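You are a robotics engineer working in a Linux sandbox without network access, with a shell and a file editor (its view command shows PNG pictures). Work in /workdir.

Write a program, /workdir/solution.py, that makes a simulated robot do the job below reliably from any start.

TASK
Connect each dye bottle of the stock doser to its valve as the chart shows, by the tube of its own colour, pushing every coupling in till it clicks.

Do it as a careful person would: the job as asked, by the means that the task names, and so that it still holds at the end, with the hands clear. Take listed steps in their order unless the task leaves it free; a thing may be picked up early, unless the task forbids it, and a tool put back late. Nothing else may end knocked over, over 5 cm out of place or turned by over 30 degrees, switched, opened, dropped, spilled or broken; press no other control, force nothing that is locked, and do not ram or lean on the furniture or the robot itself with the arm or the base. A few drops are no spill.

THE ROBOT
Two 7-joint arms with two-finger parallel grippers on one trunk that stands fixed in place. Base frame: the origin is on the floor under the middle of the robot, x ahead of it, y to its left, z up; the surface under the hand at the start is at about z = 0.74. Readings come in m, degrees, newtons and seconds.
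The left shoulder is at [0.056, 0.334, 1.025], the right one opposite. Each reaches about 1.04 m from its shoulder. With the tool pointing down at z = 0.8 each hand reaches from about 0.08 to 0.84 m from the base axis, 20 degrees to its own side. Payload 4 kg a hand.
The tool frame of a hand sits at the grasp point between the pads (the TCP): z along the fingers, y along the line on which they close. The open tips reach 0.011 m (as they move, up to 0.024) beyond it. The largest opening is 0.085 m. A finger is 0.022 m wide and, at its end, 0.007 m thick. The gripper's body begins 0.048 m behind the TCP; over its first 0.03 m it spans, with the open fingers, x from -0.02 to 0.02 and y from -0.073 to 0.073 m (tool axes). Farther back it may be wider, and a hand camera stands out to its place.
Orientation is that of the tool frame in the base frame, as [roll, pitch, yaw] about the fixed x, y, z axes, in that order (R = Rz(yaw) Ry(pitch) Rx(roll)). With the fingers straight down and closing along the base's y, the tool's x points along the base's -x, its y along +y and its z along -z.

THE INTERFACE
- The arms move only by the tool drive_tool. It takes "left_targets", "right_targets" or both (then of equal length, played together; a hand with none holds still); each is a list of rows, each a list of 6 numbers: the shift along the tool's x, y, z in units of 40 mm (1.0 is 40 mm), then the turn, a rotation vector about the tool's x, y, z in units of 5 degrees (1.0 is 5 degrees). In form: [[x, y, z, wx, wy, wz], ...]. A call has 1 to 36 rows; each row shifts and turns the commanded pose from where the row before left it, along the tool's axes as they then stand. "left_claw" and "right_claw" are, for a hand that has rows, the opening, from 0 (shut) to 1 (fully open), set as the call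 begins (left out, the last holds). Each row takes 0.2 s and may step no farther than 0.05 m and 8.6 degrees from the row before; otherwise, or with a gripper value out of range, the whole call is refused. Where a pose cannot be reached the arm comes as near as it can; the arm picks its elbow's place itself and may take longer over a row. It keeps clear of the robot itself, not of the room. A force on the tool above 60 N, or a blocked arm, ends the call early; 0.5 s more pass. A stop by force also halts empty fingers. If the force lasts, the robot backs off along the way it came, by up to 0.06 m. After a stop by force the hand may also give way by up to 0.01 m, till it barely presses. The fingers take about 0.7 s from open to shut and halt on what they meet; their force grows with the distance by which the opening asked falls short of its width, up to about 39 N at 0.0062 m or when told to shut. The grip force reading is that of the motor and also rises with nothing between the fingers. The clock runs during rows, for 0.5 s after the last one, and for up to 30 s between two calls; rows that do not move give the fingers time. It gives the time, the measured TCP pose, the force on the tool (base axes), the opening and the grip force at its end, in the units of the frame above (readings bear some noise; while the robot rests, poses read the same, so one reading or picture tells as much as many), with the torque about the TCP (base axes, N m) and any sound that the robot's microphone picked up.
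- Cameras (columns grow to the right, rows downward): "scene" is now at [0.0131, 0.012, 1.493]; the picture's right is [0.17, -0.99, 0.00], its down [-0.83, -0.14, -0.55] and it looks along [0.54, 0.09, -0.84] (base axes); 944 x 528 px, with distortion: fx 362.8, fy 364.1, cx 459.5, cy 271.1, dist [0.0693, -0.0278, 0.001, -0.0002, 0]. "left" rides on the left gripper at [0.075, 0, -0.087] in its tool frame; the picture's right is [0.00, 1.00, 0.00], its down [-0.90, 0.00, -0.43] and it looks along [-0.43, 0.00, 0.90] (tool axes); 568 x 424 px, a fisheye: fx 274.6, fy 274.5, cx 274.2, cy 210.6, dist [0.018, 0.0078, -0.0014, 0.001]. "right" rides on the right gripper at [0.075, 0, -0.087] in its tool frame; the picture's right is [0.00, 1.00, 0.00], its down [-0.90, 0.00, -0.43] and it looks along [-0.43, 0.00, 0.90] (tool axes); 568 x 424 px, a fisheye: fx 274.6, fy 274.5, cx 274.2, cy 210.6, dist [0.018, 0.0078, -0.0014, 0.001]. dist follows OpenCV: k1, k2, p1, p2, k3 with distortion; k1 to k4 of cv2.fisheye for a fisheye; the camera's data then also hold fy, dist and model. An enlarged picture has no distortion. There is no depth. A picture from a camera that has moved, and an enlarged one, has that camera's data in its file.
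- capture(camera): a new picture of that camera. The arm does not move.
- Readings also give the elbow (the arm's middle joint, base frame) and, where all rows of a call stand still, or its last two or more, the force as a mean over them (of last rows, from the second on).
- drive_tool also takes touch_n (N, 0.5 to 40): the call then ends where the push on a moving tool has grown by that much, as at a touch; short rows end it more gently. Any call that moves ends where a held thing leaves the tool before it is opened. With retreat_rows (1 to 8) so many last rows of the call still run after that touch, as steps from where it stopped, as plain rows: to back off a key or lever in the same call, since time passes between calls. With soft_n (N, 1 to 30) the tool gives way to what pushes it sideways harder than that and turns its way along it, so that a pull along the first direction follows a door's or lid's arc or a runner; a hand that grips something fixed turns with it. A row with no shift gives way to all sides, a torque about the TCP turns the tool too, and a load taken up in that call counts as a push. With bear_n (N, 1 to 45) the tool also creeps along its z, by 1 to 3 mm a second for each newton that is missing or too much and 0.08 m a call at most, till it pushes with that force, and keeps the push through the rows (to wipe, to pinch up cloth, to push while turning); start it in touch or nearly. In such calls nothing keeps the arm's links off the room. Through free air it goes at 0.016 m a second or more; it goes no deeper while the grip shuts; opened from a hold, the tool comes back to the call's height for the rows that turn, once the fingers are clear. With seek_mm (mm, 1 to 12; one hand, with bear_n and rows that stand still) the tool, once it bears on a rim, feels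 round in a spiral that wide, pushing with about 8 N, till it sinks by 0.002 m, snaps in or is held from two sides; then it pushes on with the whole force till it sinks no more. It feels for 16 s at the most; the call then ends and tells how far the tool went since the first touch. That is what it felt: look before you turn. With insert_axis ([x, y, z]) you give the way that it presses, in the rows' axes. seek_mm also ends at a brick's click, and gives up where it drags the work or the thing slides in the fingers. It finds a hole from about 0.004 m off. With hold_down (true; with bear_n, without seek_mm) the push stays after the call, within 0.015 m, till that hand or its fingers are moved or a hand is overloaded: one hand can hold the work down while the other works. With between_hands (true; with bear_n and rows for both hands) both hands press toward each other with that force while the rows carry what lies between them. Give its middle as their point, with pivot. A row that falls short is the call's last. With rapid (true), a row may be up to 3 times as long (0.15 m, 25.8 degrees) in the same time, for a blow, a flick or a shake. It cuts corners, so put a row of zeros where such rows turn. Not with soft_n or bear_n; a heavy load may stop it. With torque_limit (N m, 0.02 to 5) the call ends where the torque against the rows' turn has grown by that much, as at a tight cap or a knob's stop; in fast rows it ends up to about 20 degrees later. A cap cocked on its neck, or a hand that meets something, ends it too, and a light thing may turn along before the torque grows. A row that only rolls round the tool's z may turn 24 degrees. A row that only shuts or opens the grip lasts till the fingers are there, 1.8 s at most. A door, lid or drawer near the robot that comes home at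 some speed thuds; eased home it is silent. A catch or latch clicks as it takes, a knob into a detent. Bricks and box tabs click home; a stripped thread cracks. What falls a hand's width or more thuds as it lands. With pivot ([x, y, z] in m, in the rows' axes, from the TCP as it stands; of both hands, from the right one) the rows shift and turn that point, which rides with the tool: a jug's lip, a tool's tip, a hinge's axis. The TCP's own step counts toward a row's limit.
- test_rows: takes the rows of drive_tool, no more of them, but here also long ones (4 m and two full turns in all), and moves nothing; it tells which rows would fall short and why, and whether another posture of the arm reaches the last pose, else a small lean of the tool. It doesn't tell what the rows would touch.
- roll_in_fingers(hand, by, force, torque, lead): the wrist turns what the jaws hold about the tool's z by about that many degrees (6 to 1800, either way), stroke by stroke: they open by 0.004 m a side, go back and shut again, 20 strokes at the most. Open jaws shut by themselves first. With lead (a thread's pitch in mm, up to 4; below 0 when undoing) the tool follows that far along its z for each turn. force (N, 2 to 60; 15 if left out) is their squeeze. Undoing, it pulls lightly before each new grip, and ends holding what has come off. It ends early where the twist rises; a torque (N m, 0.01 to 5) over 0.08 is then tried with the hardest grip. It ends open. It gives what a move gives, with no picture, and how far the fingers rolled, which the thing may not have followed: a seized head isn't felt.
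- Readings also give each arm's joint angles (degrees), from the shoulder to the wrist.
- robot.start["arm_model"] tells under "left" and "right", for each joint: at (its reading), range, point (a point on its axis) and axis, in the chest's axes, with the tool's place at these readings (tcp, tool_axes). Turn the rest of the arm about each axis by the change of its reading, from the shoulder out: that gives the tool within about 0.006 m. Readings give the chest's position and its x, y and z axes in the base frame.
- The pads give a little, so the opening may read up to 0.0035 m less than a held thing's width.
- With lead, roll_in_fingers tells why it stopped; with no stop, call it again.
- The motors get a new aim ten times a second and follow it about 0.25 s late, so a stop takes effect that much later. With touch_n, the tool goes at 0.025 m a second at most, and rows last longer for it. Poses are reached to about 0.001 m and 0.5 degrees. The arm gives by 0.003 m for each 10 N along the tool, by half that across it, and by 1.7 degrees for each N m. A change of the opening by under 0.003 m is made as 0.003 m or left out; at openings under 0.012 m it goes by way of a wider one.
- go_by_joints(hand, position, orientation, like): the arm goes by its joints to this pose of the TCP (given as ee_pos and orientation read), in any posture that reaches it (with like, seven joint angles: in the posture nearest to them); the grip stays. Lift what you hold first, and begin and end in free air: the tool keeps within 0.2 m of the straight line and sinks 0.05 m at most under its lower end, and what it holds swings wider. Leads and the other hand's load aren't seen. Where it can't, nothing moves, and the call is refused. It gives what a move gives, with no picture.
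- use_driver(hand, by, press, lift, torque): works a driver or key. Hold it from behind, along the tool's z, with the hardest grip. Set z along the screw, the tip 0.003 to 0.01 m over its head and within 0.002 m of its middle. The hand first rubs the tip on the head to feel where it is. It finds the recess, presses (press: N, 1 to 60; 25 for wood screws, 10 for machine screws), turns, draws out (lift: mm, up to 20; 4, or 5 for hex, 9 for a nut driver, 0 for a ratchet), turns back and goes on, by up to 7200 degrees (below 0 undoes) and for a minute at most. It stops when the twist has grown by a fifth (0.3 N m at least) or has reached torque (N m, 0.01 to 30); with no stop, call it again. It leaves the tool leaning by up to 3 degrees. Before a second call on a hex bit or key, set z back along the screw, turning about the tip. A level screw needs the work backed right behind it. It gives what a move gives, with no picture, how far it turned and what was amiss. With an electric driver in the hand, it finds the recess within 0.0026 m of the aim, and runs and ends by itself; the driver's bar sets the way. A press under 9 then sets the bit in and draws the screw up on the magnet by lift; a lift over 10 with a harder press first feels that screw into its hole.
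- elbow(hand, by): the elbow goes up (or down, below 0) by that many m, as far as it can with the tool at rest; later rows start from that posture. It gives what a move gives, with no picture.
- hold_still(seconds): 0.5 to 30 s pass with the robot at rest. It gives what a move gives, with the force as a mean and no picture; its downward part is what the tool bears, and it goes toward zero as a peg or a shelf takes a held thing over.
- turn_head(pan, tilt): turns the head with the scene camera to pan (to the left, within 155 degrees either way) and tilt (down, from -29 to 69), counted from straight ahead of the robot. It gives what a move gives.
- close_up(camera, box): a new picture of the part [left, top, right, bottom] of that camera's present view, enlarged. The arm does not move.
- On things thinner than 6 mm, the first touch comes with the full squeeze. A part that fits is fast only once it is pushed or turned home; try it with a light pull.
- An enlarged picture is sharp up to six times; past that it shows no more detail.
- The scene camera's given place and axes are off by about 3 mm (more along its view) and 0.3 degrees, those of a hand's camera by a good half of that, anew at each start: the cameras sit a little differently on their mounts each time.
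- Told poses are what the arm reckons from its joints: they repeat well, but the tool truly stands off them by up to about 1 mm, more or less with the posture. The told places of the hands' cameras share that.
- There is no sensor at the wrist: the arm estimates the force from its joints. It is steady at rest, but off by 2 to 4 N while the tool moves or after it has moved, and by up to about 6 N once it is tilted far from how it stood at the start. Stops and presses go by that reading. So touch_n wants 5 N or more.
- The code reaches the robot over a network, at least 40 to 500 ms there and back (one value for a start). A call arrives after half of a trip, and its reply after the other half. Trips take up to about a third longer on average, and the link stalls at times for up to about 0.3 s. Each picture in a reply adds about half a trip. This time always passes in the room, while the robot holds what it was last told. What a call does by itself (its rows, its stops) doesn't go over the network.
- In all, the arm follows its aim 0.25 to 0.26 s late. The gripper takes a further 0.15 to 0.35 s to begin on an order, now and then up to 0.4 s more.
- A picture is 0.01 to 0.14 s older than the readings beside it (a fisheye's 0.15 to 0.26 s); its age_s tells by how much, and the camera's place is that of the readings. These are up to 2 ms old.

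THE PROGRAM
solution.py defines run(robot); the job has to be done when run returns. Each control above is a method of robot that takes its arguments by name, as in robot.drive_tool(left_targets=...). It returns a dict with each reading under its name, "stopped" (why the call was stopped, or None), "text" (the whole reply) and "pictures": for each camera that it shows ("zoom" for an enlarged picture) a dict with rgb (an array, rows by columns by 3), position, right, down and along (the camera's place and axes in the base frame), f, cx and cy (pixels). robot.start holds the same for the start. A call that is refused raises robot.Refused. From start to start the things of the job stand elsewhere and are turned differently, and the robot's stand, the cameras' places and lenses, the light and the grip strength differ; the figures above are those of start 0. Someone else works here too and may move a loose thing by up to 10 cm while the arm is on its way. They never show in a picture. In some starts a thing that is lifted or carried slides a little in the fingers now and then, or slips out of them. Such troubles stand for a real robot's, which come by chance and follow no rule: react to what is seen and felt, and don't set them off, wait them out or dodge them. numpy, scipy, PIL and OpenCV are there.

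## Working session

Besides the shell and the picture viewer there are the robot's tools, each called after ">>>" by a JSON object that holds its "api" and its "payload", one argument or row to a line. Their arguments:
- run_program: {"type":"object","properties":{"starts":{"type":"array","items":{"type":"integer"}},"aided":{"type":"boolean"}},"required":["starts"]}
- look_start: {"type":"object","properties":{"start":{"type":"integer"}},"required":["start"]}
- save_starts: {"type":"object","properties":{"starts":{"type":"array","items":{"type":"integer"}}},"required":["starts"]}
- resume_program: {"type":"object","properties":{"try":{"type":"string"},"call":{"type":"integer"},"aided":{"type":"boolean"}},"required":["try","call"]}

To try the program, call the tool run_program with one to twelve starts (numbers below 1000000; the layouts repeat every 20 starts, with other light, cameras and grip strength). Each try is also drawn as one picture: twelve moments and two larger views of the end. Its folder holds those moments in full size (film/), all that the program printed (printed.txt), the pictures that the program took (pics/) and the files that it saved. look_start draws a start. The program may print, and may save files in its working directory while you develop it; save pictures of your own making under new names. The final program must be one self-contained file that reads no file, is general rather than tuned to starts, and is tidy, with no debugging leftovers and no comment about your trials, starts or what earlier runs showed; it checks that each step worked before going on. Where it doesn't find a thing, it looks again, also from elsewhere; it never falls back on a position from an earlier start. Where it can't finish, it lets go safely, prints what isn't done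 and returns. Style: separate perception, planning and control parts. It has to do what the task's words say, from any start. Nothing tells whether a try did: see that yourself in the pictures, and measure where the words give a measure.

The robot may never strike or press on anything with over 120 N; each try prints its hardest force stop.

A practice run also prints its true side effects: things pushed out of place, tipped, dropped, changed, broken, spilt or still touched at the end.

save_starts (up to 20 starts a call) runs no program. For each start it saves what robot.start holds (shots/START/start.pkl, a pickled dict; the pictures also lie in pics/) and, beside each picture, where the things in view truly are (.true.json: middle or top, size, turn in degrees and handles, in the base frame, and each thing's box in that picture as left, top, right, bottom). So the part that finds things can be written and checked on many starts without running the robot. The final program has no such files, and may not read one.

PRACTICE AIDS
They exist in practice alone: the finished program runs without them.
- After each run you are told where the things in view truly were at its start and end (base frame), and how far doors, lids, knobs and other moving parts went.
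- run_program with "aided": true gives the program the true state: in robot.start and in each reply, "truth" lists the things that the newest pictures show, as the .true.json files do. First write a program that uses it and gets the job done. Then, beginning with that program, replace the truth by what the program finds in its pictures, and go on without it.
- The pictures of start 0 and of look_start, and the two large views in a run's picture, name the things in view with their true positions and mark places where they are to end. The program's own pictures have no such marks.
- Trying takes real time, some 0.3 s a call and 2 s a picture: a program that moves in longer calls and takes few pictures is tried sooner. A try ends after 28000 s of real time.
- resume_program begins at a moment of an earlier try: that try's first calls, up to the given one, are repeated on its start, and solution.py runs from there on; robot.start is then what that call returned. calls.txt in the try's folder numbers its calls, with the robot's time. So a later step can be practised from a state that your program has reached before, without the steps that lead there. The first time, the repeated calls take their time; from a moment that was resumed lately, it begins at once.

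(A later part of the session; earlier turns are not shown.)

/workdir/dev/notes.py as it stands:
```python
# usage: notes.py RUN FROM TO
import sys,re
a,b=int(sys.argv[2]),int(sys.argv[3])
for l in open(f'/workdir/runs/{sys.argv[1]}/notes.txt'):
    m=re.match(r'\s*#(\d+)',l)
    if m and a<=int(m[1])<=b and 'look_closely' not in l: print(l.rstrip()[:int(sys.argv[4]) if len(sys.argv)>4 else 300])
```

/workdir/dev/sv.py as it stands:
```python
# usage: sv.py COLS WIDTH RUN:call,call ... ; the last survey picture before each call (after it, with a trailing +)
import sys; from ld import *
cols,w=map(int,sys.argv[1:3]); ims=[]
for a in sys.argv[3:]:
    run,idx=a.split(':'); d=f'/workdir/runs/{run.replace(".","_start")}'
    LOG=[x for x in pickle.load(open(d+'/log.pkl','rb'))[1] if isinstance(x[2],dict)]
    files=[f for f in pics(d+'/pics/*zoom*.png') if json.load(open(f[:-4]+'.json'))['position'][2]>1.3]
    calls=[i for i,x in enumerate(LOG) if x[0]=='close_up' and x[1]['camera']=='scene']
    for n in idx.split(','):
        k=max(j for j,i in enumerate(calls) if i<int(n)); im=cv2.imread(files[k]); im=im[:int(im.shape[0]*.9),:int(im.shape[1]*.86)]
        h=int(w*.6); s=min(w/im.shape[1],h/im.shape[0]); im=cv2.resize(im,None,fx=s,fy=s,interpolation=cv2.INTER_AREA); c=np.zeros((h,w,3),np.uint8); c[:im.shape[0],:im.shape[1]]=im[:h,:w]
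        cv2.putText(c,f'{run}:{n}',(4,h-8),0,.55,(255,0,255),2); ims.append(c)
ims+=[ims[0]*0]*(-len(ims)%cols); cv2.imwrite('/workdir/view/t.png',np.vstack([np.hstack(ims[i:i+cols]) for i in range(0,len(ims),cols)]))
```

```bash
cd /workdir; cat src/c_see.py src/d_see.py
```

```text
@dataclass(frozen=True, eq=False)
class Piece:
    """A straight piece of tube or coupling: its middle, and its heading and dip toward the pin."""
    colour: str
    centre: np.ndarray
    heading: float
    dip: float = 0.0

    def at(self, along, aside=0.0):
        return (self.centre + np.multiply.outer(along, direction(self.heading, self.dip))
                + np.multiply.outer(aside, unit(self.heading + 90)))

    def part(self, along):
        return Piece(self.colour, self.at(along), self.heading, self.dip)

    def local(self, points):
        """How far points lie along its axis and beside it, as seen from above."""
        offset = np.asarray(points)[..., :2] - self.centre[:2]
        return offset @ unit(self.heading)[:2], offset @ unit(self.heading + 90)[:2]


@dataclass(frozen=True, eq=False)
class Coupling(Piece):
    """A coupling, placed by the middle of its body; `score` tells how well it fits the pictures."""
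    score: float = 0.0

    @property
    def height(self):
        """How high its lowest point lies above the table."""
        edges = self.at(np.array([BODY_REAR, BODY_FRONT - 0.003, PIN_TIP]))[:, 2]
        return (edges - (BODY_RADIUS, BODY_RADIUS, PIN_RADIUS)).min() - TABLE_Z

    def covers(self, points, margin):
        """Which points lie, seen from above, on its body or within a margin of it."""
        along, aside = self.local(points)
        return ((along > BODY_REAR - margin) & (along < BODY_FRONT + margin)
                & (np.abs(aside) < BODY_RADIUS + margin))

    def body_beads(self):
        """Its body's skin as the middles of beads that are as thick as a tube."""
        turns = np.radians(np.arange(0.0, 360.0, 30.0))[:, None]
        ring = np.cos(turns) * unit(self.heading + 90) + np.sin(turns) * direction(
            self.heading, self.dip - 90)
        axis = self.at(span(BODY_REAR + TUBE_RADIUS, BODY_FRONT - TUBE_RADIUS, 0.0025))
        return (axis[:, None] + (BODY_RADIUS - TUBE_RADIUS) * ring).reshape(-1, 3)

    def beads(self):
        return np.r_[self.body_beads(), self.at(span(FERRULE_END, PIN_TIP - TUBE_RADIUS, 0.001))]


class TableView:
    """A picture redrawn as seen from straight above, in the plane of the lying couplings' axes.

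    `blockers` are sets of points whose hulls hide the table from the camera.
    """
    LEVEL = TABLE_Z + BODY_RADIUS
    BODY = grid(span(-0.011, 0.014, 0.005), span(-0.0075, 0.0075, 0.00375))
    FLANKS = grid(span(-0.009, 0.009, 0.006), [-0.011, -0.0097, 0.0097, 0.011])
    ENDS = np.r_[grid([0.0195, 0.021], [-0.006, 0.0, 0.006]),
                 grid([-0.0165, -0.018], [-0.007, 0.007]), [(-0.0185, 0.0)] * 2]
    PIN = grid(span(0.023, 0.043, 0.004), [0.0])
    PIN_SIDES = grid(span(0.023, 0.041, 0.003), [-0.003, -0.001, 0.001, 0.003])
    TUBE = grid(span(-0.037, -0.025, 0.004), [-0.001, 0.001])

    def __init__(self, picture, middle, half, step, blockers):
        self.camera = picture.position
        self.step, self.origin = step, np.asarray(middle[:2]) - half
        xs, ys = (np.arange(0, 2 * extent, step) for extent in np.broadcast_to(half, 2))
        self.points = (grid(xs, ys, [self.LEVEL]) + (*self.origin, 0)).reshape(len(xs), len(ys), 3)
        pixels = picture.project(self.points)
        self.rgb = deepened(sample(picture.rgb, pixels))
        white = local_white(self.rgb, int(0.044 / step))
        self.ratio = self.rgb / white
        self.valid = picture.contains(pixels) & ~self._hidden(blockers)
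        lit = white.max(-1) > 0.3 * np.median(white.max(-1)[self.valid])
        self.dyes = {colour: share * (self.valid & lit)
                     for colour, share in dye_maps(self.ratio).items()}
        self.tint = np.clip(sum(self.dyes.values()), 0, 1)
        grey = self.blurred(self.ratio.mean(-1), 0.0005)
        self.slopes = np.dstack([cv2.Sobel(grey, cv2.CV_32F, *way) / (8000 * step)
                                 for way in ((0, 1), (1, 0))])

    def _hidden(self, blockers):
        hidden = np.zeros(self.rgb.shape[:2], np.uint8)
        for points in blockers:
            lowered = np.minimum(points, (np.inf, np.inf, self.camera[2] - 0.02))
            outline = self.cells(self.flat(lowered))
            cv2.fillConvexPoly(hidden, cv2.convexHull(np.int32(outline)), 1)
        return cv2.dilate(hidden, np.ones((int(0.008 / self.step) | 1,) * 2, np.uint8)) > 0

    def blurred(self, image, radius):
        return cv2.GaussianBlur(image, (0, 0), radius / self.step)

    def flat(self, points):
        """Where the camera's rays through these points pass the view's plane."""
        rays = points - self.camera
        return self.camera + rays * (self.LEVEL - self.camera[2]) / rays[..., 2:]

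    def cells(self, points):
        return ((np.asarray(points)[..., :2] - self.origin) / self.step)[..., ::-1]

    def warp(self, corner, step):
        """The affine map to the view's cells from those of a level grid with this corner."""
        first, second = self.cells(self.flat(np.array([corner, corner + (step, step, 0)])))
        return np.c_[np.diag(second - first), first]

    def read(self, image, points):
        return sample(np.asarray(image, np.float32), self.cells(points))

    def fit(self, colour, poses):
        """How well poses (x, y, z, heading, dip) fit a coupling of this colour."""
        centre, left, reach = poses[:, :3], unit(poses[:, 3] + 90), 0.01
        middle = self.cells(self.flat(centre))
        frame = np.float32(np.stack([(self.cells(self.flat(centre + reach * way)) - middle) / reach
                                     for way in (direction(poses[:, 3], poses[:, 4]), left)]
                                    + [middle], 1))

        def values(image, model):
            return sample(image, np.float32(np.c_[model, np.ones(len(model))]) @ frame)

        dye = self.dyes[colour]
        sideways = values(self.slopes, self.PIN_SIDES) @ np.float32(left[:, :2, None])
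        streaks = np.abs(np.median(sideways.reshape(len(poses), -1, 4), 1)).mean(1)
        return (values(dye, self.BODY).mean(1) - 0.45 * values(dye, self.FLANKS).mean(1)
                - 0.45 * values(dye, self.ENDS).mean(1) + 0.3 * values(dye, self.TUBE).mean(1)
                - 0.2 * values(self.tint, self.PIN).mean(1) + 0.25 * np.minimum(streaks / 0.08, 1))

    def couplings(self, colour, count, least=0.8):
        """Up to `count` couplings of a colour, taken to lie flat on the table, best first."""
        stride = max(1, round(0.002 / self.step))
        filled = self.blurred(self.dyes[colour], 0.004)[::stride, ::stride].ravel()
        order = np.argsort(-filled)[:min(1500, (filled > 0.6).sum())]
        if not len(order) or not count:
            return []
        places = self.points[::stride, ::stride].reshape(-1, 3)[order]
        turns = grid(np.arange(-180.0, 180.0, 10.0), [0.0])
        poses = np.c_[np.repeat(places, len(turns), 0), np.tile(turns, (len(places), 1))]
        values, found = self.fit(colour, poses), []
        while len(found) < count and values.max() > least - 0.2:
            first = np.argmax(values)
            pose, value = climb(partial(self.fit, colour), poses[first], (0.001, 0.001, 0, 3, 0), 3)
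            coupling = Coupling(colour, pose[:3], wrap(pose[3]), 0.0, value)
            values[first] = values[coupling.covers(poses, 0.006)] = 0
            if value > least:
                found.append(coupling)
        return found

    def trace(self, coupling):
        """Points 5 mm apart along the tube that leaves a coupling, as far as it can be followed."""
        dye = self.blurred(self.dyes[coupling.colour], 0.0012)
        others = np.float32(self.tint - self.dyes[coupling.colour] > 0.5)
        bends, strides = grid(span(-36, 36, 3), span(-24, 24, 12)).T, span(0.004, 0.02, 0.004)
        point = self.flat(coupling.at(FERRULE_END - 0.005))
        heading, path, seen, doubt = coupling.heading + 180, [point], 1, 0.0
        while len(path) * 0.005 < TUBE_LENGTH - 0.01 and doubt < 6:
            ways = heading + bends[0][:, None] + bends[1][:, None] * (strides - 0.004) / 0.016
            probes = point + np.cumsum(0.004 * unit(ways), 1)
            fit = (self.read(dye, probes) + 0.3 * self.read(others, probes)).mean(1)
            heading += bends[0][np.argmax(fit - 0.003 * np.abs(bends[0])
                                          - 0.002 * np.abs(bends[1]))]
            point = point + 0.005 * unit(heading)
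            path.append(point)
            doubt += 1 - 0.5 * self.read(others, point)
            if self.read(dye, point) > 0.3:
                seen, doubt = len(path), 0.0
        return np.array(path[:seen])

    def tubes(self, couplings):
        """The mask of the tubes, without these couplings' bodies and the shadows beside things."""
        tinted = sum(self.dyes[colour] for colour in COLOURS if colour != "black") > 0.5
        smooth = self.blurred(self.ratio, 0.0007)
        dark = (self.dyes["black"] > 0.9) & (smooth[..., 2] > 1.01 * smooth[..., 0])
        dark &= ~ndimage.binary_dilation(tinted, iterations=round(0.002 / self.step))
        mask = ndimage.binary_opening(tinted | dark, np.ones((round(0.002 / self.step),) * 2))
        for coupling in couplings:
            mask &= ~coupling.covers(self.points, 0.004)
        return mask


class CloseView:
    """A patch of the table, seen from several sides, so that heights can be told.

    `sink` is how far below their true height the couplings that lie flat on the table appear.
    """
    HALF, STEP = 0.07, 0.001
    HEIGHTS = TABLE_Z + span(-0.0035, 0.0645, 0.002)

    def __init__(self, views, middle):
        self.views, self.middle = views, middle
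        found = [coupling for colour in COLOURS for coupling in self._couplings(colour)]
        sinks = [TableView.LEVEL - each.centre[2] for each in found if abs(each.dip) <= 4]
        self.sink = np.median([sink for sink in sinks if -0.003 < sink < 0.012] or 0.0)
        self.couplings = [self._settled(coupling) for coupling in found]
        self.tubes = self._tubes()

    def _fit(self, colour, poses):
        return np.mean([view.fit(colour, poses) for view in self.views], 0)

    def _raised(self, guess, camera):
        """A coupling moved along a camera's ray to where all the views agree best."""
        fit = partial(self._fit, guess.colour)
        ray = (camera - guess.centre) / (camera[2] - guess.centre[2])
        trials = grid(span(-0.02, 0.05, 0.002), guess.heading + span(-9, 9, 3), span(-30, 30, 10))
        poses = np.c_[guess.centre + trials[:, :1] * ray, trials[:, 1:]]
        pose, value = climb(fit, poses[np.argmax(fit(poses))], (0.0006, 0.0006, 0.0012, 1.5, 4), 3)
        return Coupling(guess.colour, pose[:3], wrap(pose[3]), pose[4], value)

    def _settled(self, coupling):
        """A coupling that nearly lies on the table, set down on it."""
        level = replace(coupling, dip=coupling.dip if abs(coupling.dip) > 4 else 0.0)
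        if not -0.007 < level.height + max(self.sink, 0.0) < 0.003:
            return coupling
        start = (*(level.centre - level.height * UP), level.heading, level.dip)
        pose, _ = climb(partial(self._fit, level.colour), start, (0.0005, 0.0005, 0, 1, 0), 2)
        return replace(level, centre=pose[:3], heading=wrap(pose[3]))

    def _couplings(self, colour):
        found = []
        for view in self.views:
            for guess in view.couplings(colour, 2, 0.65):
                if any(other.covers(guess.centre + other.centre - view.flat(other.centre), -0.003)
                       and abs(wrap(other.heading - guess.heading)) < 15 for other in found):
                    continue
                found.append(self._raised(guess, view.camera))
        best = []
        for find in sorted(found, key=lambda item: -item.score):
            if find.score > 0.75 and not any(other.covers(find.centre, 0.005) for other in best):
                best.append(find)
        return best[:2]

    def _ridges(self, view):
        """For each colour: a view's tube middles, where it may miss tubes, and miss low ones."""
        blind = np.zeros((len(COLOURS), *view.valid.shape), np.uint8)
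        for coupling in self.couplings:
            outline = cv2.convexHull(np.int32(view.cells(view.flat(coupling.body_beads()))))
            for colour in (coupling.colour, "black"):
                cv2.polylines(blind[COLOURS.index(colour)], [outline], True, 1,
                              round(0.007 / view.step))
            cv2.fillConvexPoly(blind[COLOURS.index(coupling.colour)], outline, 1)
        blind = np.dstack(blind | ~view.valid)
        ridges = view.blurred(np.dstack([view.dyes[colour] for colour in COLOURS]) * (1 - blind),
                              0.002)
        crossed = ramp(ridges.sum(-1, keepdims=True) - ridges, 0.1, 0.4)
        return [ridges] + [np.maximum(ridges, 0.4 * np.maximum(crossed, unseen))
                           for unseen in (blind, blind.max(-1, keepdims=True))]

    def _tubes(self):
        """For each colour, points on its tubes' middle lines that the views agree on."""
        count = round(2 * self.HALF / self.STEP)
        corners = np.c_[np.tile(self.middle[:2] - self.HALF, (len(self.HEIGHTS), 1)), self.HEIGHTS]
        warps = {view: [view.warp(corner, self.STEP) for corner in corners] for view in self.views}

        def spread(view, image):
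            return np.array([cv2.warpAffine(image, warp, (count, count),
                                            flags=cv2.INTER_LINEAR | cv2.WARP_INVERSE_MAP)
                             for warp in warps[view]])

        def best_on_ray(view):
            return spread(view, np.max([cv2.warpAffine(layer, warp, view.valid.shape[::-1])
                                        for layer, warp in zip(agreed, warps[view])], 0))

        shown, possible, if_low = np.swapaxes([[spread(view, image) for image in self._ridges(view)]
                                               for view in self.views], 0, 1)
        low = self.HEIGHTS < TABLE_Z + 2 * BODY_RADIUS
        possible[:, low] = if_low[:, low]
        agreed = possible.mean(0) * ((shown > 0.42).sum(0) >= 2) * (possible.min(0) > 0.3)
        peaks = ((agreed > 0) & (agreed > 0.97 * ndimage.maximum_filter(agreed, (11, 3, 3, 1)))
                 & (np.sum([agreed > 0.95 * best_on_ray(view) for view in self.views], 0) >= 2))
        layer, row, column, colour = np.nonzero(peaks)
        points = corners[layer] + self.STEP * np.c_[row, column, 0 * row]
        points[points[:, 2] < TABLE_Z + 0.0035, 2] = TABLE_Z + TUBE_RADIUS
        return {name: points[(colour == index) & (layer > 0)] for index, name in enumerate(COLOURS)}

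    def coupling_like(self, seen):
        """The coupling that was seen from afar, or None."""
        same = [found for found in self.couplings if found.colour == seen.colour
                and level_distance(found.centre, seen.centre) < 0.03
                and abs(wrap(found.heading - seen.heading)) < 35]
        return min(same, key=lambda found: level_distance(found.centre, seen.centre), default=None)

    def pieces_like(self, seen, reach):
        """Straight pieces of tube within reach of a piece that run the same way."""
        cloud, pieces = self.tubes[seen.colour], []
        for point in cloud[level_distance(cloud, seen.centre) < reach]:
            around = cloud[np.linalg.norm(cloud - point, axis=1) < 0.012]
            centre = around.mean(0)
            if len(around) < 12 or any(np.linalg.norm(centre - piece.centre) < 0.007
                                       for piece in pieces):
                continue
            _, spread, (way, *_) = np.linalg.svd(around - centre, full_matrices=False)
            way *= np.sign(way @ unit(seen.heading))
            if spread[1] < 0.35 * spread[0] and way @ unit(seen.heading) > 0.75:
                pieces.append(Piece(seen.colour, centre, heading_of(way),
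                                    -np.degrees(np.arcsin(way[2]))))
        return pieces

    def beads(self, piece, own):
        """All that lies round a piece, but for its own line of tube and its `own` coupling."""
        parts = [*self.tubes.items(),
                 *((other.colour, other.beads()) for other in self.couplings if other is not own)]
        way, beads = direction(piece.heading, piece.dip), []
        for colour, points in parts:
            offset = points - piece.centre
            along = offset @ way
            apart = np.linalg.norm((offset - np.outer(along, way)) * (1, 1, 0.6), axis=1)
            beads.append(points[(colour != piece.colour) | (apart > 0.004 + 0.1 * np.abs(along))])
        beads = np.concatenate(beads)
        return beads[level_distance(beads, piece.centre) < 0.045]


@dataclass(frozen=True)
class Scene:
    """What lies on the table: loose couplings, plugged ones by slot, and the tubes from each."""
    view: TableView
    loose: list
    plugged: dict
    traces: dict

    def ends(self, colour):
        return [end for end in self.traces if end.colour == colour]

    def partner(self, piece):
        return next((end for end in self.ends(piece.colour) if end is not piece), None)


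@dataclass(frozen=True)
class Table:
    """The part of the table that is known to be there: a rectangle along the base's axes."""
    low: np.ndarray
    high: np.ndarray

    def depth(self, points):
        """How far inside it points lie; below 0 outside."""
        level = np.asarray(points)[..., :2]
        return np.minimum(level - self.low, self.high - level).min(-1)


def known_table(scene, doser):
    """The table under the doser and the loose couplings, and some way to the doser's right."""
    points = np.concatenate([coupling.at(np.array([0.0, 0.015])) for coupling in scene.loose]
                            + [doser.corners(box) for box in DOSER_BOXES[:4]]
                            + [doser.world([(VALVE_SLOTS[-1] - 0.2, 0.1, 0.0)])])[:, :2]
    return Table(points.min(0), points.max(0))


def doser_blockers(doser, plugged):
    return [doser.corners(box) for box in (*DOSER_BOXES, *map(plug_box, plugged))]


def table_view(picture, doser, plugged, hands, table):
    """The table before the doser, as far as the doser and the hands don't hide it."""
    view = TableView(picture, doser.world((-0.04, 0.2, 0)), np.array([0.32, 0.47]), 0.001,
                     hands + doser_blockers(doser, plugged))
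    if table:
        near = table.depth(view.points) > -0.09
        view.dyes = {colour: share * near for colour, share in view.dyes.items()}
    return view


def read_scene(views, doser, dyes):
    """The scene with these dyes in the sockets; each colour comes from the view that shows most."""
    plugged = {slot: Coupling(dye, doser.socket(slot, BODY_FRONT), doser.heading)
               for slot, dye in dyes.items()}
    traces = {}
    for colour in COLOURS:
        finds = {view: view.couplings(colour, 2 - list(dyes.values()).count(colour))
                 for view in views}
        best = max(finds, key=lambda view: len(finds[view]))
        traces.update({end: best.trace(end) for end in finds[best]})
    loose = list(traces)
    traces.update({end: views[0].trace(end) for end in plugged.values()})
    return Scene(views[0], loose, plugged, traces)


def camera_aside(picture, pose):
    """How far beside its told place a hand camera stands, from the symmetry of the fingers."""
    step = 0.0002
    across, along = span(-0.045, 0.045, step), span(-0.004, FINGER_TIP, step)
    patch = picture.colours(pose.world(grid([PAD_HALF_WIDTH], across, along)))
    patch = np.log(patch.max(-1) + 10).reshape(len(across), -1)
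    slope = np.clip(ndimage.gaussian_filter(patch, 1.5, order=(1, 0)), -0.05, 0.05)
    middle, reach = len(across) // 2, int(0.038 / step)
    shifts = np.arange(-30, 31)
    windows = [slope[middle + shift - reach:middle + shift + reach + 1] for shift in shifts]
    return -step * shifts[np.argmin([(window * window[::-1]).sum() for window in windows])]


def read_hold(picture, pose, hold, colour):
    """How far a held coupling lies ahead of where it is thought to be, and how far its pin dips.

    Three edges cross its middle line: tube to ferrule, ferrule to body, and body to pin.
    The play of the camera's mount shows as a small shift with an opposite dip; that is taken off.
    The dip is rather told too large, since a pin goes in more easily from above than from below.
    """
    edges = np.array([(-0.022, TUBE_RADIUS), (-0.014, FERRULE_RADIUS), (0.0132, 0.0075)])
    level = Rotation.from_euler("y", -hold.lean, degrees=True).as_matrix() * (-1, 1, -1)

    def points(along, aside, up):
        return pose.world(hold.offset + np.stack([along, aside, up], -1) @ level)

    line = picture.project(points(*grid(span(-0.045, 0.045, 0.0001), span(-0.0012, 0.0012, 0.0004),
                                        [0.005]).T)).reshape(-1, 7, 2)
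    rgb = np.log(sample(deepened(picture.rgb), line).mean(1) + 12)
    grey = rgb.min(-1) - (colour != "black") * rgb.max(-1)
    slope = ndimage.gaussian_filter1d(grey, 4, order=1) * 10
    ahead, dip = grid(span(-0.012, 0.012, 0.0002), np.radians(span(-24, 24, 1))).T[..., None]
    along = ahead + edges[:, 0] * np.cos(dip) + edges[:, 1] * np.sin(dip)
    up = edges[:, 1] * np.cos(dip) - edges[:, 0] * np.sin(dip)
    steps = np.interp(picture.project(points(along, 0 * up, up))[..., 1], line[:, 3, 1], slope)
    best = np.argmax(np.tanh(steps * (1, -1, 1) / 0.6).sum(1))
    ahead, dip = ahead[best, 0], np.degrees(dip[best, 0])
    play = np.clip(ahead, -0.004, 0.004)
    return ahead - 0.75 * play, 0.85 * (dip + 500 * play) + 1.2
```

```bash
cd /workdir; python dev/sv.py 3 600 026.75:16,95,195,263,304,346,378,459,550 ; python dev/notes.py 026_start75 346 520 200 | head -120
```

```text
#356-356 choose_grasp[right <plug red(0.613,-0.028,0.7485,56,0,s1.33) 0.21> 269xG(r3.0,d4.0,l0,r12,o14,c2.48)] TROUBLE there is no room for the fingers at the red tube's end
#346-356 do[<plug red(0.613,-0.028,0.7485,56,0,s1.33) 0.21> right [P(0.5351,-0.0359,0.8650,56.2,15.0) P(0.6239,-0.0111,0.8650,56.2,15.0) P(0.6349,-0.1026,0.8650,56.2,15.0)] True] TROUBLE there is no r
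#356-357 let_go[right] -> None P(0.5347,-0.0359,0.8653,56.1,14.7) w0.0403 g0.2 F[1.3, 1.7, 0.9] t787.9
#357-359 withdraw[right] -> None P(0.4003,-0.4817,1.0189,-45.0,-0.2) w0.0853 g0.1 F[0.6, 3.8, 1.0] t811.0
#359-360 survey[] -> None plugged [-0.2095, -0.1615, -0.1135, -0.0655, 0.054, 0.106, 0.158] red(0.613,-0.028,0.7485,56,0,s1.34)L45
#360-363 choose_hand[<plug red(0.613,-0.028,0.7485,56,0,s1.34) 0.21>] -> [right [P(0.5351,-0.0359,0.8650,56.2,15.0) P(0.6239,-0.0111,0.8650,56.2,15.0) P(0.6349,-0.1026,0.8650,56.2,15.0)] True]
#373-373 choose_grasp[right <plug red(0.613,-0.028,0.7485,56,0,s1.34) 0.21> 266xG(r3.0,d6.8,l0,r0,o12,c2.28)] TROUBLE there is no room for the fingers at the red tube's end
#363-373 do[<plug red(0.613,-0.028,0.7485,56,0,s1.34) 0.21> right [P(0.5351,-0.0359,0.8650,56.2,15.0) P(0.6239,-0.0111,0.8650,56.2,15.0) P(0.6349,-0.1026,0.8650,56.2,15.0)] True] TROUBLE there is no r
#373-374 let_go[right] -> None P(0.5360,-0.0354,0.8648,56.3,15.0) w0.0397 g0.1 F[1.7, 2.6, 1.6] t830.4
#374-376 withdraw[right] -> None P(0.3986,-0.4790,1.0207,-45.0,0.1) w0.0853 g0.2 F[1.5, 1.0, -0.2] t853.7
#376-377 survey[] -> None plugged [-0.2095, -0.1615, -0.1135, -0.0655, 0.054, 0.106, 0.158] red(0.613,-0.028,0.7485,56,0,s1.34)L45
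#377-378 choose_hand[<draw red(0.525,-0.125,0.7485,42,0,s0.00) None>] -> [right [P(0.4850,-0.0802,0.8650,42.0,0.0) P(0.5772,-0.0779,0.8650,42.0,0.0) P(0.5653,-0.1694,0.8650,42.0,0.0)] False]
#388-388 choose_grasp[right <draw red(0.525,-0.125,0.7485,42,0,s0.00) None> 1xG(r2.5,d1.0,l-2,r0,o15,c11.60)] TROUBLE there is no room for the fingers at the red tube's end
#378-388 do[<draw red(0.525,-0.125,0.7485,42,0,s0.00) None> right [P(0.4850,-0.0802,0.8650,42.0,0.0) P(0.5772,-0.0779,0.8650,42.0,0.0) P(0.5653,-0.1694,0.8650,42.0,0.0)] False] TROUBLE there is no roo
#388-389 let_go[right] -> None P(0.4855,-0.0807,0.8648,41.9,0.3) w0.0397 g0.1 F[-0.2, 1.9, 0.6] t872.5
#389-391 withdraw[right] -> None P(0.4016,-0.4797,1.0213,-45.1,0.1) w0.0848 g0.0 F[1.4, 2.2, 0.5] t893.8
#391-392 survey[] -> None plugged [-0.2095, -0.1615, -0.1135, -0.0655, 0.054, 0.106, 0.158] red(0.613,-0.028,0.7485,56,0,s1.34)L45
#392-395 choose_hand[<plug red(0.613,-0.028,0.7485,56,0,s1.34) 0.21>] -> [right [P(0.5351,-0.0359,0.8650,56.2,15.0) P(0.6239,-0.0111,0.8650,56.2,15.0) P(0.6349,-0.1026,0.8650,56.2,15.0)] True]
#405-405 choose_grasp[right <plug red(0.613,-0.028,0.7485,56,0,s1.34) 0.21> 271xG(r3.0,d4.0,l0,r12,o14,c2.44)] TROUBLE there is no room for the fingers at the red tube's end
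#395-405 do[<plug red(0.613,-0.028,0.7485,56,0,s1.34) 0.21> right [P(0.5351,-0.0359,0.8650,56.2,15.0) P(0.6239,-0.0111,0.8650,56.2,15.0) P(0.6349,-0.1026,0.8650,56.2,15.0)] True] TROUBLE there is no r
#405-406 let_go[right] -> None P(0.5347,-0.0362,0.8651,56.1,15.0) w0.0403 g0.0 F[1.6, 3.7, 1.5] t913.7
#406-408 withdraw[right] -> None P(0.4001,-0.4800,1.0203,-44.8,-0.0) w0.0853 g0.1 F[0.6, 2.7, 1.4] t936.7
#408-409 survey[] -> None plugged [-0.2095, -0.1615, -0.1135, -0.0655, 0.054, 0.106, 0.158] red(0.613,-0.028,0.7485,56,0,s1.34)L45
#409-412 choose_hand[<plug red(0.613,-0.028,0.7485,56,0,s1.34) 0.21>] -> [right [P(0.5351,-0.0359,0.8650,56.2,15.0) P(0.6239,-0.0111,0.8650,56.2,15.0) P(0.6349,-0.1026,0.8650,56.2,15.0)] True]
#422-422 choose_grasp[right <plug red(0.613,-0.028,0.7485,56,0,s1.34) 0.21> 266xG(r3.0,d6.8,l0,r0,o16,c2.31)] TROUBLE there is no room for the fingers at the red tube's end
#412-422 do[<plug red(0.613,-0.028,0.7485,56,0,s1.34) 0.21> right [P(0.5351,-0.0359,0.8650,56.2,15.0) P(0.6239,-0.0111,0.8650,56.2,15.0) P(0.6349,-0.1026,0.8650,56.2,15.0)] True] TROUBLE there is no r
#422-423 let_go[right] -> None P(0.5347,-0.0359,0.8644,56.2,15.0) w0.0399 g0.1 F[0.8, 2.0, 2.1] t956.4
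#423-425 withdraw[right] -> None P(0.3999,-0.4802,1.0200,-45.1,0.2) w0.0853 g0.1 F[-1.1, 3.3, 2.8] t979.5
#425-426 survey[] -> None plugged [-0.2095, -0.1615, -0.1135, -0.0655, 0.054, 0.106, 0.158] red(0.613,-0.028,0.7485,56,0,s1.34)L45
#426-427 choose_hand[<fetch red(0.474,-0.148,0.7485,-25,0,s0.00) None>] -> [right [P(0.4996,-0.0932,0.8650,-24.9,0.0) P(0.5379,-0.1771,0.8650,-24.9,0.0) P(0.4491,-0.2021,0.8650,-24.9,0.0)] False]
#437-437 choose_grasp[right <fetch red(0.474,-0.148,0.7485,-25,0,s0.00) None> 155xG(r2.5,d6.8,l-1,r0,o15,c6.50)] TROUBLE there is no room for the fingers at the red tube's end
#427-437 do[<fetch red(0.474,-0.148,0.7485,-25,0,s0.00) None> right [P(0.4996,-0.0932,0.8650,-24.9,0.0) P(0.5379,-0.1771,0.8650,-24.9,0.0) P(0.4491,-0.2021,0.8650,-24.9,0.0)] False] TROUBLE there is n
#437-438 let_go[right] -> None P(0.4991,-0.0933,0.8649,-24.9,0.1) w0.0403 g0.2 F[1.3, 1.3, 0.8] t996.5
#438-440 withdraw[right] -> None P(0.4007,-0.4802,1.0207,-44.8,0.1) w0.0853 g0.1 F[0.1, 3.1, 1.0] t1017.2
#440-441 survey[] -> None plugged [-0.2095, -0.1615, -0.1135, -0.0655, 0.054, 0.106, 0.158] red(0.613,-0.028,0.7485,56,0,s1.34)L45
#441-442 choose_hand[<draw red(0.525,-0.125,0.7485,41,0,s0.00) None>] -> [right [P(0.4856,-0.0794,0.8650,41.3,0.0) P(0.5778,-0.0784,0.8650,41.3,0.0) P(0.5647,-0.1696,0.8650,41.3,0.0)] False]
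#452-452 choose_grasp[right <draw red(0.525,-0.125,0.7485,41,0,s0.00) None> 1xG(r2.5,d1.0,l-8,r0,o15,c11.60)] TROUBLE there is no room for the fingers at the red tube's end
#442-452 do[<draw red(0.525,-0.125,0.7485,41,0,s0.00) None> right [P(0.4856,-0.0794,0.8650,41.3,0.0) P(0.5778,-0.0784,0.8650,41.3,0.0) P(0.5647,-0.1696,0.8650,41.3,0.0)] False] TROUBLE there is no roo
#452-453 let_go[right] -> None P(0.4864,-0.0800,0.8652,41.4,0.1) w0.0397 g0.0 F[0.5, 0.9, 1.9] t1035.3
#453-455 withdraw[right] -> None P(0.3990,-0.4795,1.0218,-45.2,0.2) w0.0853 g0.1 F[1.2, 2.9, 0.5] t1056.6
#455-456 survey[] -> None plugged [-0.2095, -0.1615, -0.1135, -0.0655, 0.054, 0.106, 0.158] red(0.613,-0.028,0.7485,56,0,s1.34)L45
#456-459 choose_hand[<plug red(0.613,-0.028,0.7485,56,0,s1.34) 0.21>] -> [right [P(0.5351,-0.0359,0.8650,56.2,15.0) P(0.6239,-0.0111,0.8650,56.2,15.0) P(0.6349,-0.1026,0.8650,56.2,15.0)] True]
#469-470 choose_grasp[right <plug red(0.613,-0.028,0.7485,56,0,s1.34) 0.21> 271xG(r3.0,d4.0,l0,r12,o14,c2.62)] -> G(r2.5,d3.0,l4,r0,o15,c6.72)
#470-474 pick[right G(r2.5,d3.0,l4,r0,o15,c6.72)] -> None P(0.5796,-0.0724,0.7656,48.2,4.2) w0.004 g28.5 F[-1.2, 1.7, 3.1] t1084.0 err(-54.1,-6.4,-3.2,tilt90,dip-4)
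  #476 t=1087.4 stopped in row 2 (right hand): the force on the tool changed by as much as was asked; the commanded pose now lies on the row's line, as far along as the tool got ["stopped in row 2 (ri
#475-476 carry[right P(0.4993,-0.0366,0.7776,48.1,4.2)] TROUBLE the right arm was stopped: stopped in row 2 (right hand): the force on the tool changed by as much as was asked; the commanded pose now 
#474-476 lay_down[right [ 0.6138 -0.0267  0.7485] [48.1]] TROUBLE the right arm was stopped: stopped in row 2 (right hand): the force on the tool changed by as much as was asked; the commanded pose no
#459-476 do[<plug red(0.613,-0.028,0.7485,56,0,s1.34) 0.21> right [P(0.5351,-0.0359,0.8650,56.2,15.0) P(0.6239,-0.0111,0.8650,56.2,15.0) P(0.6349,-0.1026,0.8650,56.2,15.0)] True] TROUBLE the right arm
  #478 t=1090.6 stopped in row 2 (right hand): the force on the tool changed by as much as was asked; the commanded pose now lies on the row's line, as far along as the tool got ["stopped in row 2 (ri
#477-478 carry[right P(0.4994,-0.0366,0.7776,48.2,4.2)] TROUBLE the right arm was stopped: stopped in row 2 (right hand): the force on the tool changed by as much as was asked; the commanded pose now 
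#476-478 lay_down[right [ 0.5976 -0.0496  0.7715] [48.21]] TROUBLE the right arm was stopped: stopped in row 2 (right hand): the force on the tool changed by as much as was asked; the commanded pose n
  #479 t=1094.0 stopped in row 13 (right hand): the force on the tool changed by as much as was asked; the commanded pose now lies on the row's line, as far along as the tool got ["stopped in row 13 (
#476-480 let_go[right] -> None P(0.5822,-0.0725,0.7793,48.0,3.8) w0.0141 g0.1 F[-0.8, 1.6, 0.2] t1095.7
#480-482 withdraw[right] -> None P(0.3992,-0.4802,1.0196,-45.2,0.0) w0.0853 g0.1 F[0.9, 3.5, 0.6] t1120.3
#482-483 survey[] -> None plugged [-0.2095, -0.1615, -0.1135, -0.0655, 0.054, 0.106, 0.158] red(0.621,-0.030,0.7485,53,0,s1.36)L97
#483-484 choose_hand[<plug red(0.621,-0.030,0.7485,53,0,s1.36) 0.21>] -> [right [P(0.5576,-0.0143,0.8650,53.0,8.0) P(0.6476,0.0055,0.8650,53.0,8.0) P(0.6534,-0.0865,0.8650,53.0,8.0)] True]
#494-495 choose_grasp[right <plug red(0.621,-0.030,0.7485,53,0,s1.36) 0.21> 301xG(r8.5,d5.5,l12,r0,o27,c4.40)] -> G(r2.5,d4.0,l7,r0,o15,c6.58)
#495-499 pick[right G(r2.5,d4.0,l7,r0,o15,c6.58)] -> None P(0.5856,-0.0739,0.7660,48.6,6.7) w0.004 g28.5 F[-0.6, 0.3, 2.2] t1146.4 err(-53.1,-4.7,-1.6,tilt90,dip-7)
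  #501 t=1150.8 stopped in row 3 (right hand): the force on the tool changed by as much as was asked; the commanded pose now lies on the row's line, as far along as the tool got ["stopped in row 3 (ri
#500-501 carry[right P(0.4999,-0.0361,0.7780,48.3,6.7)] TROUBLE the right arm was stopped: stopped in row 3 (right hand): the force on the tool changed by as much as was asked; the commanded pose now 
#499-501 lay_down[right [ 0.6207 -0.0301  0.7485] [48.28]] TROUBLE the right arm was stopped: stopped in row 3 (right hand): the force on the tool changed by as much as was asked; the commanded pose n
#484-501 do[<plug red(0.621,-0.030,0.7485,53,0,s1.36) 0.21> right [P(0.5576,-0.0143,0.8650,53.0,8.0) P(0.6476,0.0055,0.8650,53.0,8.0) P(0.6534,-0.0865,0.8650,53.0,8.0)] True] TROUBLE the right arm was
  #503 t=1153.6 stopped in row 1 (right hand): the force on the tool changed by as much as was asked; the commanded pose now lies on the row's line, as far along as the tool got ["stopped in row 1 (ri
#502-503 carry[right P(0.5000,-0.0362,0.7780,48.4,6.7)] TROUBLE the right arm was stopped: stopped in row 1 (right hand): the force on the tool changed by as much as was asked; the commanded pose now 
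#501-503 lay_down[right [ 0.6038 -0.0519  0.7792] [48.41]] TROUBLE the right arm was stopped: stopped in row 1 (right hand): the force on the tool changed by as much as was asked; the commanded pose n
  #504 t=1156.2 stopped in row 8 (right hand): the force on the tool changed by as much as was asked; the commanded pose now lies on the row's line, as far along as the tool got ["stopped in row 8 (ri
#501-505 let_go[right] -> None P(0.5864,-0.0741,0.8016,48.3,6.4) w0.0141 g0.1 F[-0.8, 1.8, 2.5] t1157.6
#505-507 withdraw[right] -> None P(0.4001,-0.4802,1.0194,-45.0,-0.0) w0.0853 g0.2 F[-1.4, 3.4, 1.0] t1181.3
#507-516 survey[] -> None plugged [-0.2095, -0.1615, -0.1135, -0.0655, 0.054, 0.106, 0.158]
#516-517 choose_hand[<fetch red(0.557,-0.220,0.7485,-52,0,s0.00) None>] -> [right [P(0.6040,-0.1833,0.8650,-51.9,0.0) P(0.6000,-0.2754,0.8650,-51.9,0.0) P(0.5096,-0.2574,0.8650,-51.9,0.0)] False]
#517-534 do[<fetch red(0.557,-0.220,0.7485,-52,0,s0.00) None> right [P(0.6040,-0.1833,0.8650,-51.9,0.0) P(0.6000,-0.2754,0.8650,-51.9,0.0) P(0.5096,-0.2574,0.8650,-51.9,0.0)] False] TROUBLE the right 
```

View /workdir/view/t.png

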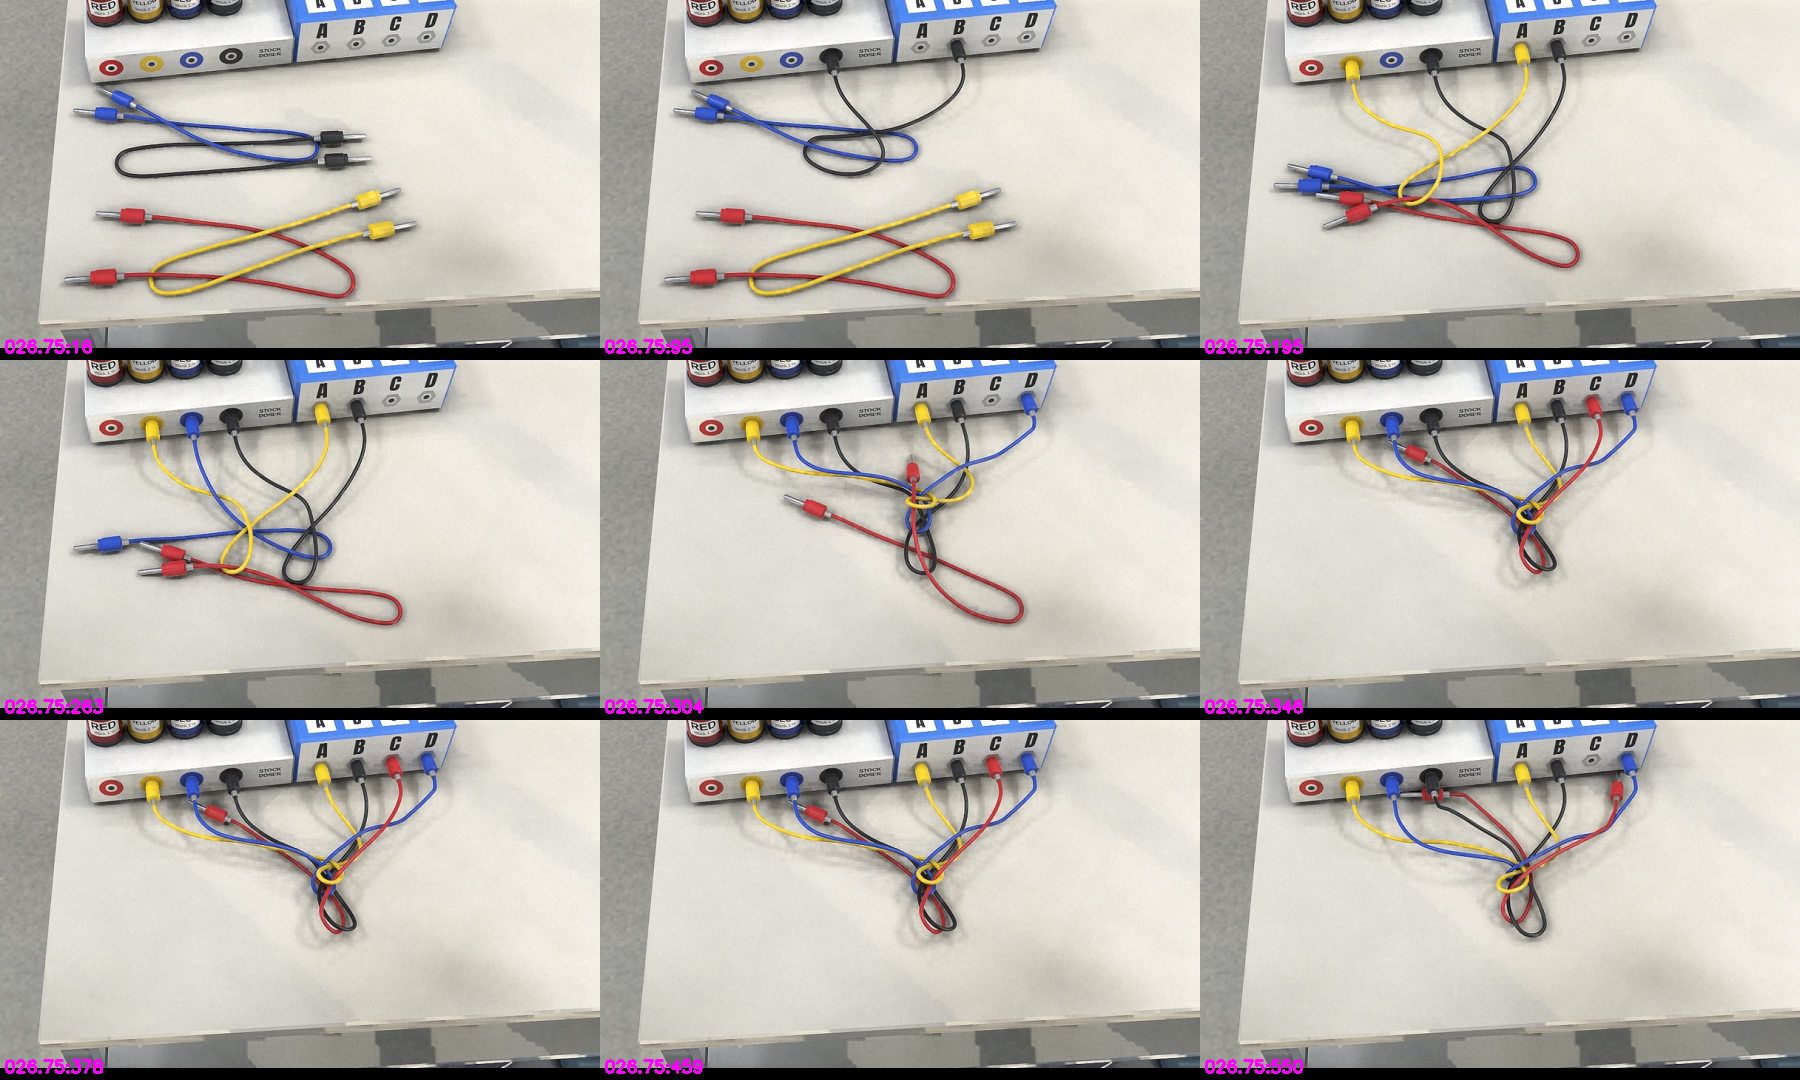

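```bash
cd /workdir; ls -la sim dev | head -120; nproc; python -c "import mujoco" ; python -c "import numba"; which gcc g++ cc clang
```

```text
dev:
total 324
drwxr-xr-x  5 agent agent  4096 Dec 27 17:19 .
drwxr-xr-x 11 agent agent  4096 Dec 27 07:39 ..
-rw-r--r--  1 agent agent  2817 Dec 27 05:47 base.py
-rw-r--r--  1 agent agent  2413 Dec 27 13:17 brief.py
-rwxr-xr-x  1 agent agent   248 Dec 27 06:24 build.sh
-rw-r--r--  1 agent agent   993 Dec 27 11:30 calls.py
-rw-r--r--  1 agent agent  5933 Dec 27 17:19 debug_tail.py
-rw-r--r--  1 agent agent   729 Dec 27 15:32 ld.py
-rw-r--r--  1 agent agent 86900 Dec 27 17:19 lib_all.py
-rw-r--r--  1 agent agent  4274 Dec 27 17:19 lk.py
-rw-r--r--  1 agent agent  3955 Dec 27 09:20 looks.py
-rw-r--r--  1 agent agent  1380 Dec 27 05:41 meas.py
-rw-r--r--  1 agent agent   662 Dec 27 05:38 montage.py
-rw-r--r--  1 agent agent   293 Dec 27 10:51 notes.py
-rw-r--r--  1 agent agent  1357 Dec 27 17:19 resume.py
-rw-r--r--  1 agent agent  1303 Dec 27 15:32 sheet.py
-rw-r--r--  1 agent agent  1325 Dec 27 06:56 slips.py
drwxr-xr-x  2 agent agent  4096 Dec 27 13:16 src_020
drwxr-xr-x  2 agent agent  4096 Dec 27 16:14 src_021
drwxr-xr-x  2 agent agent  4096 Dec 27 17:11 src_025
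-rw-r--r--  1 agent agent  1127 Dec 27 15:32 sv.py
-rw-r--r--  1 agent agent   812 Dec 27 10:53 t_all.py
-rw-r--r--  1 agent agent   788 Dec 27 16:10 t_bias.py
-rw-r--r--  1 agent agent   966 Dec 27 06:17 t_black.py
-rw-r--r--  1 agent agent  1583 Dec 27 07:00 t_cal.py
-rw-r--r--  1 agent agent   669 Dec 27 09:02 t_close.py
-rw-r--r--  1 agent agent  1644 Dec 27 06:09 t_coup.py
-rw-r--r--  1 agent agent   452 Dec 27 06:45 t_cross.py
-rw-r--r--  1 agent agent  1080 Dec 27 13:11 t_depth.py
-rw-r--r--  1 agent agent   957 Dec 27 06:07 t_doser.py
-rw-r--r--  1 agent agent  1379 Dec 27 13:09 t_drift.py
-rw-r--r--  1 agent agent  1481 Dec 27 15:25 t_enter.py
-rw-r--r--  1 agent agent  2532 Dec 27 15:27 t_enter2.py
-rw-r--r--  1 agent agent  2040 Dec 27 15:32 t_feat.py
-rw-r--r--  1 agent agent   634 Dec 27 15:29 t_glare.py
-rw-r--r--  1 agent agent   492 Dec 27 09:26 t_grasp.py
-rw-r--r--  1 agent agent   955 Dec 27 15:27 t_herr.py
-rw-r--r--  1 agent agent  1400 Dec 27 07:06 t_hold.py
-rw-r--r--  1 agent agent  1795 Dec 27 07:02 t_hold2.py
-rw-r--r--  1 agent agent   987 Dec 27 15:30 t_hold3.py
-rw-r--r--  1 agent agent   402 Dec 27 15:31 t_hold4.py
-rw-r--r--  1 agent agent   814 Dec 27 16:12 t_hold5.py
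-rw-r--r--  1 agent agent  1160 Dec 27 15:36 t_jam.py
-rw-r--r--  1 agent agent   488 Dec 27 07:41 t_lay.py
-rw-r--r--  1 agent agent  1092 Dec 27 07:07 t_plan.py
-rw-r--r--  1 agent agent  1109 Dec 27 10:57 t_push.py
-rw-r--r--  1 agent agent  1384 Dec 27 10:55 t_reach.py
-rw-r--r--  1 agent agent   392 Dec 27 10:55 t_rows.py
-rw-r--r--  1 agent agent  1031 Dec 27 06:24 t_scene.py
-rw-r--r--  1 agent agent  1099 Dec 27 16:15 t_sink.py
-rw-r--r--  1 agent agent  1718 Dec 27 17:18 t_steps.py
-rw-r--r--  1 agent agent   682 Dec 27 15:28 t_sun.py
-rw-r--r--  1 agent agent   803 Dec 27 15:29 t_sun2.py
-rw-r--r--  1 agent agent   850 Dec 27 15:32 t_surv.py
-rw-r--r--  1 agent agent   691 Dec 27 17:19 t_tab.py
-rw-r--r--  1 agent agent  1525 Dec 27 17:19 t_tr.py
-rw-r--r--  1 agent agent   599 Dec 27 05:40 tile.py
-rw-r--r--  1 agent agent  2067 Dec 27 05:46 tri.py

sim:
total 40
drwxr-xr-x  2 agent agent 4096 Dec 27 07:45 .
drwxr-xr-x 11 agent agent 4096 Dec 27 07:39 ..
-rw-r--r--  1 agent agent  361 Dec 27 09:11 MUJOCO_LOG.TXT
-rw-r--r--  1 agent agent  624 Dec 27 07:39 cal.py
-rw-r--r--  1 agent agent  217 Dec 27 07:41 l20.py
-rw-r--r--  1 agent agent  246 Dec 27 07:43 show.py
-rw-r--r--  1 agent agent  940 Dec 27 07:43 strat.py
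-rw-r--r--  1 agent agent 8725 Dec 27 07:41 tubes.py
2Traceback (most recent call last):
  File "<string>", line 1, in <module>
    import numba
ModuleNotFoundError: No module named 'numba'
which: no gcc in (/usr/local/sbin:/usr/local/bin:/usr/sbin:/usr/bin:/sbin:/bin)
which: no g++ in (/usr/local/sbin:/usr/local/bin:/usr/sbin:/usr/bin:/sbin:/bin)
which: no cc in (/usr/local/sbin:/usr/local/bin:/usr/sbin:/usr/bin:/sbin:/bin)
which: no clang in (/usr/local/sbin:/usr/local/bin:/usr/sbin:/usr/bin:/sbin:/bin)
```

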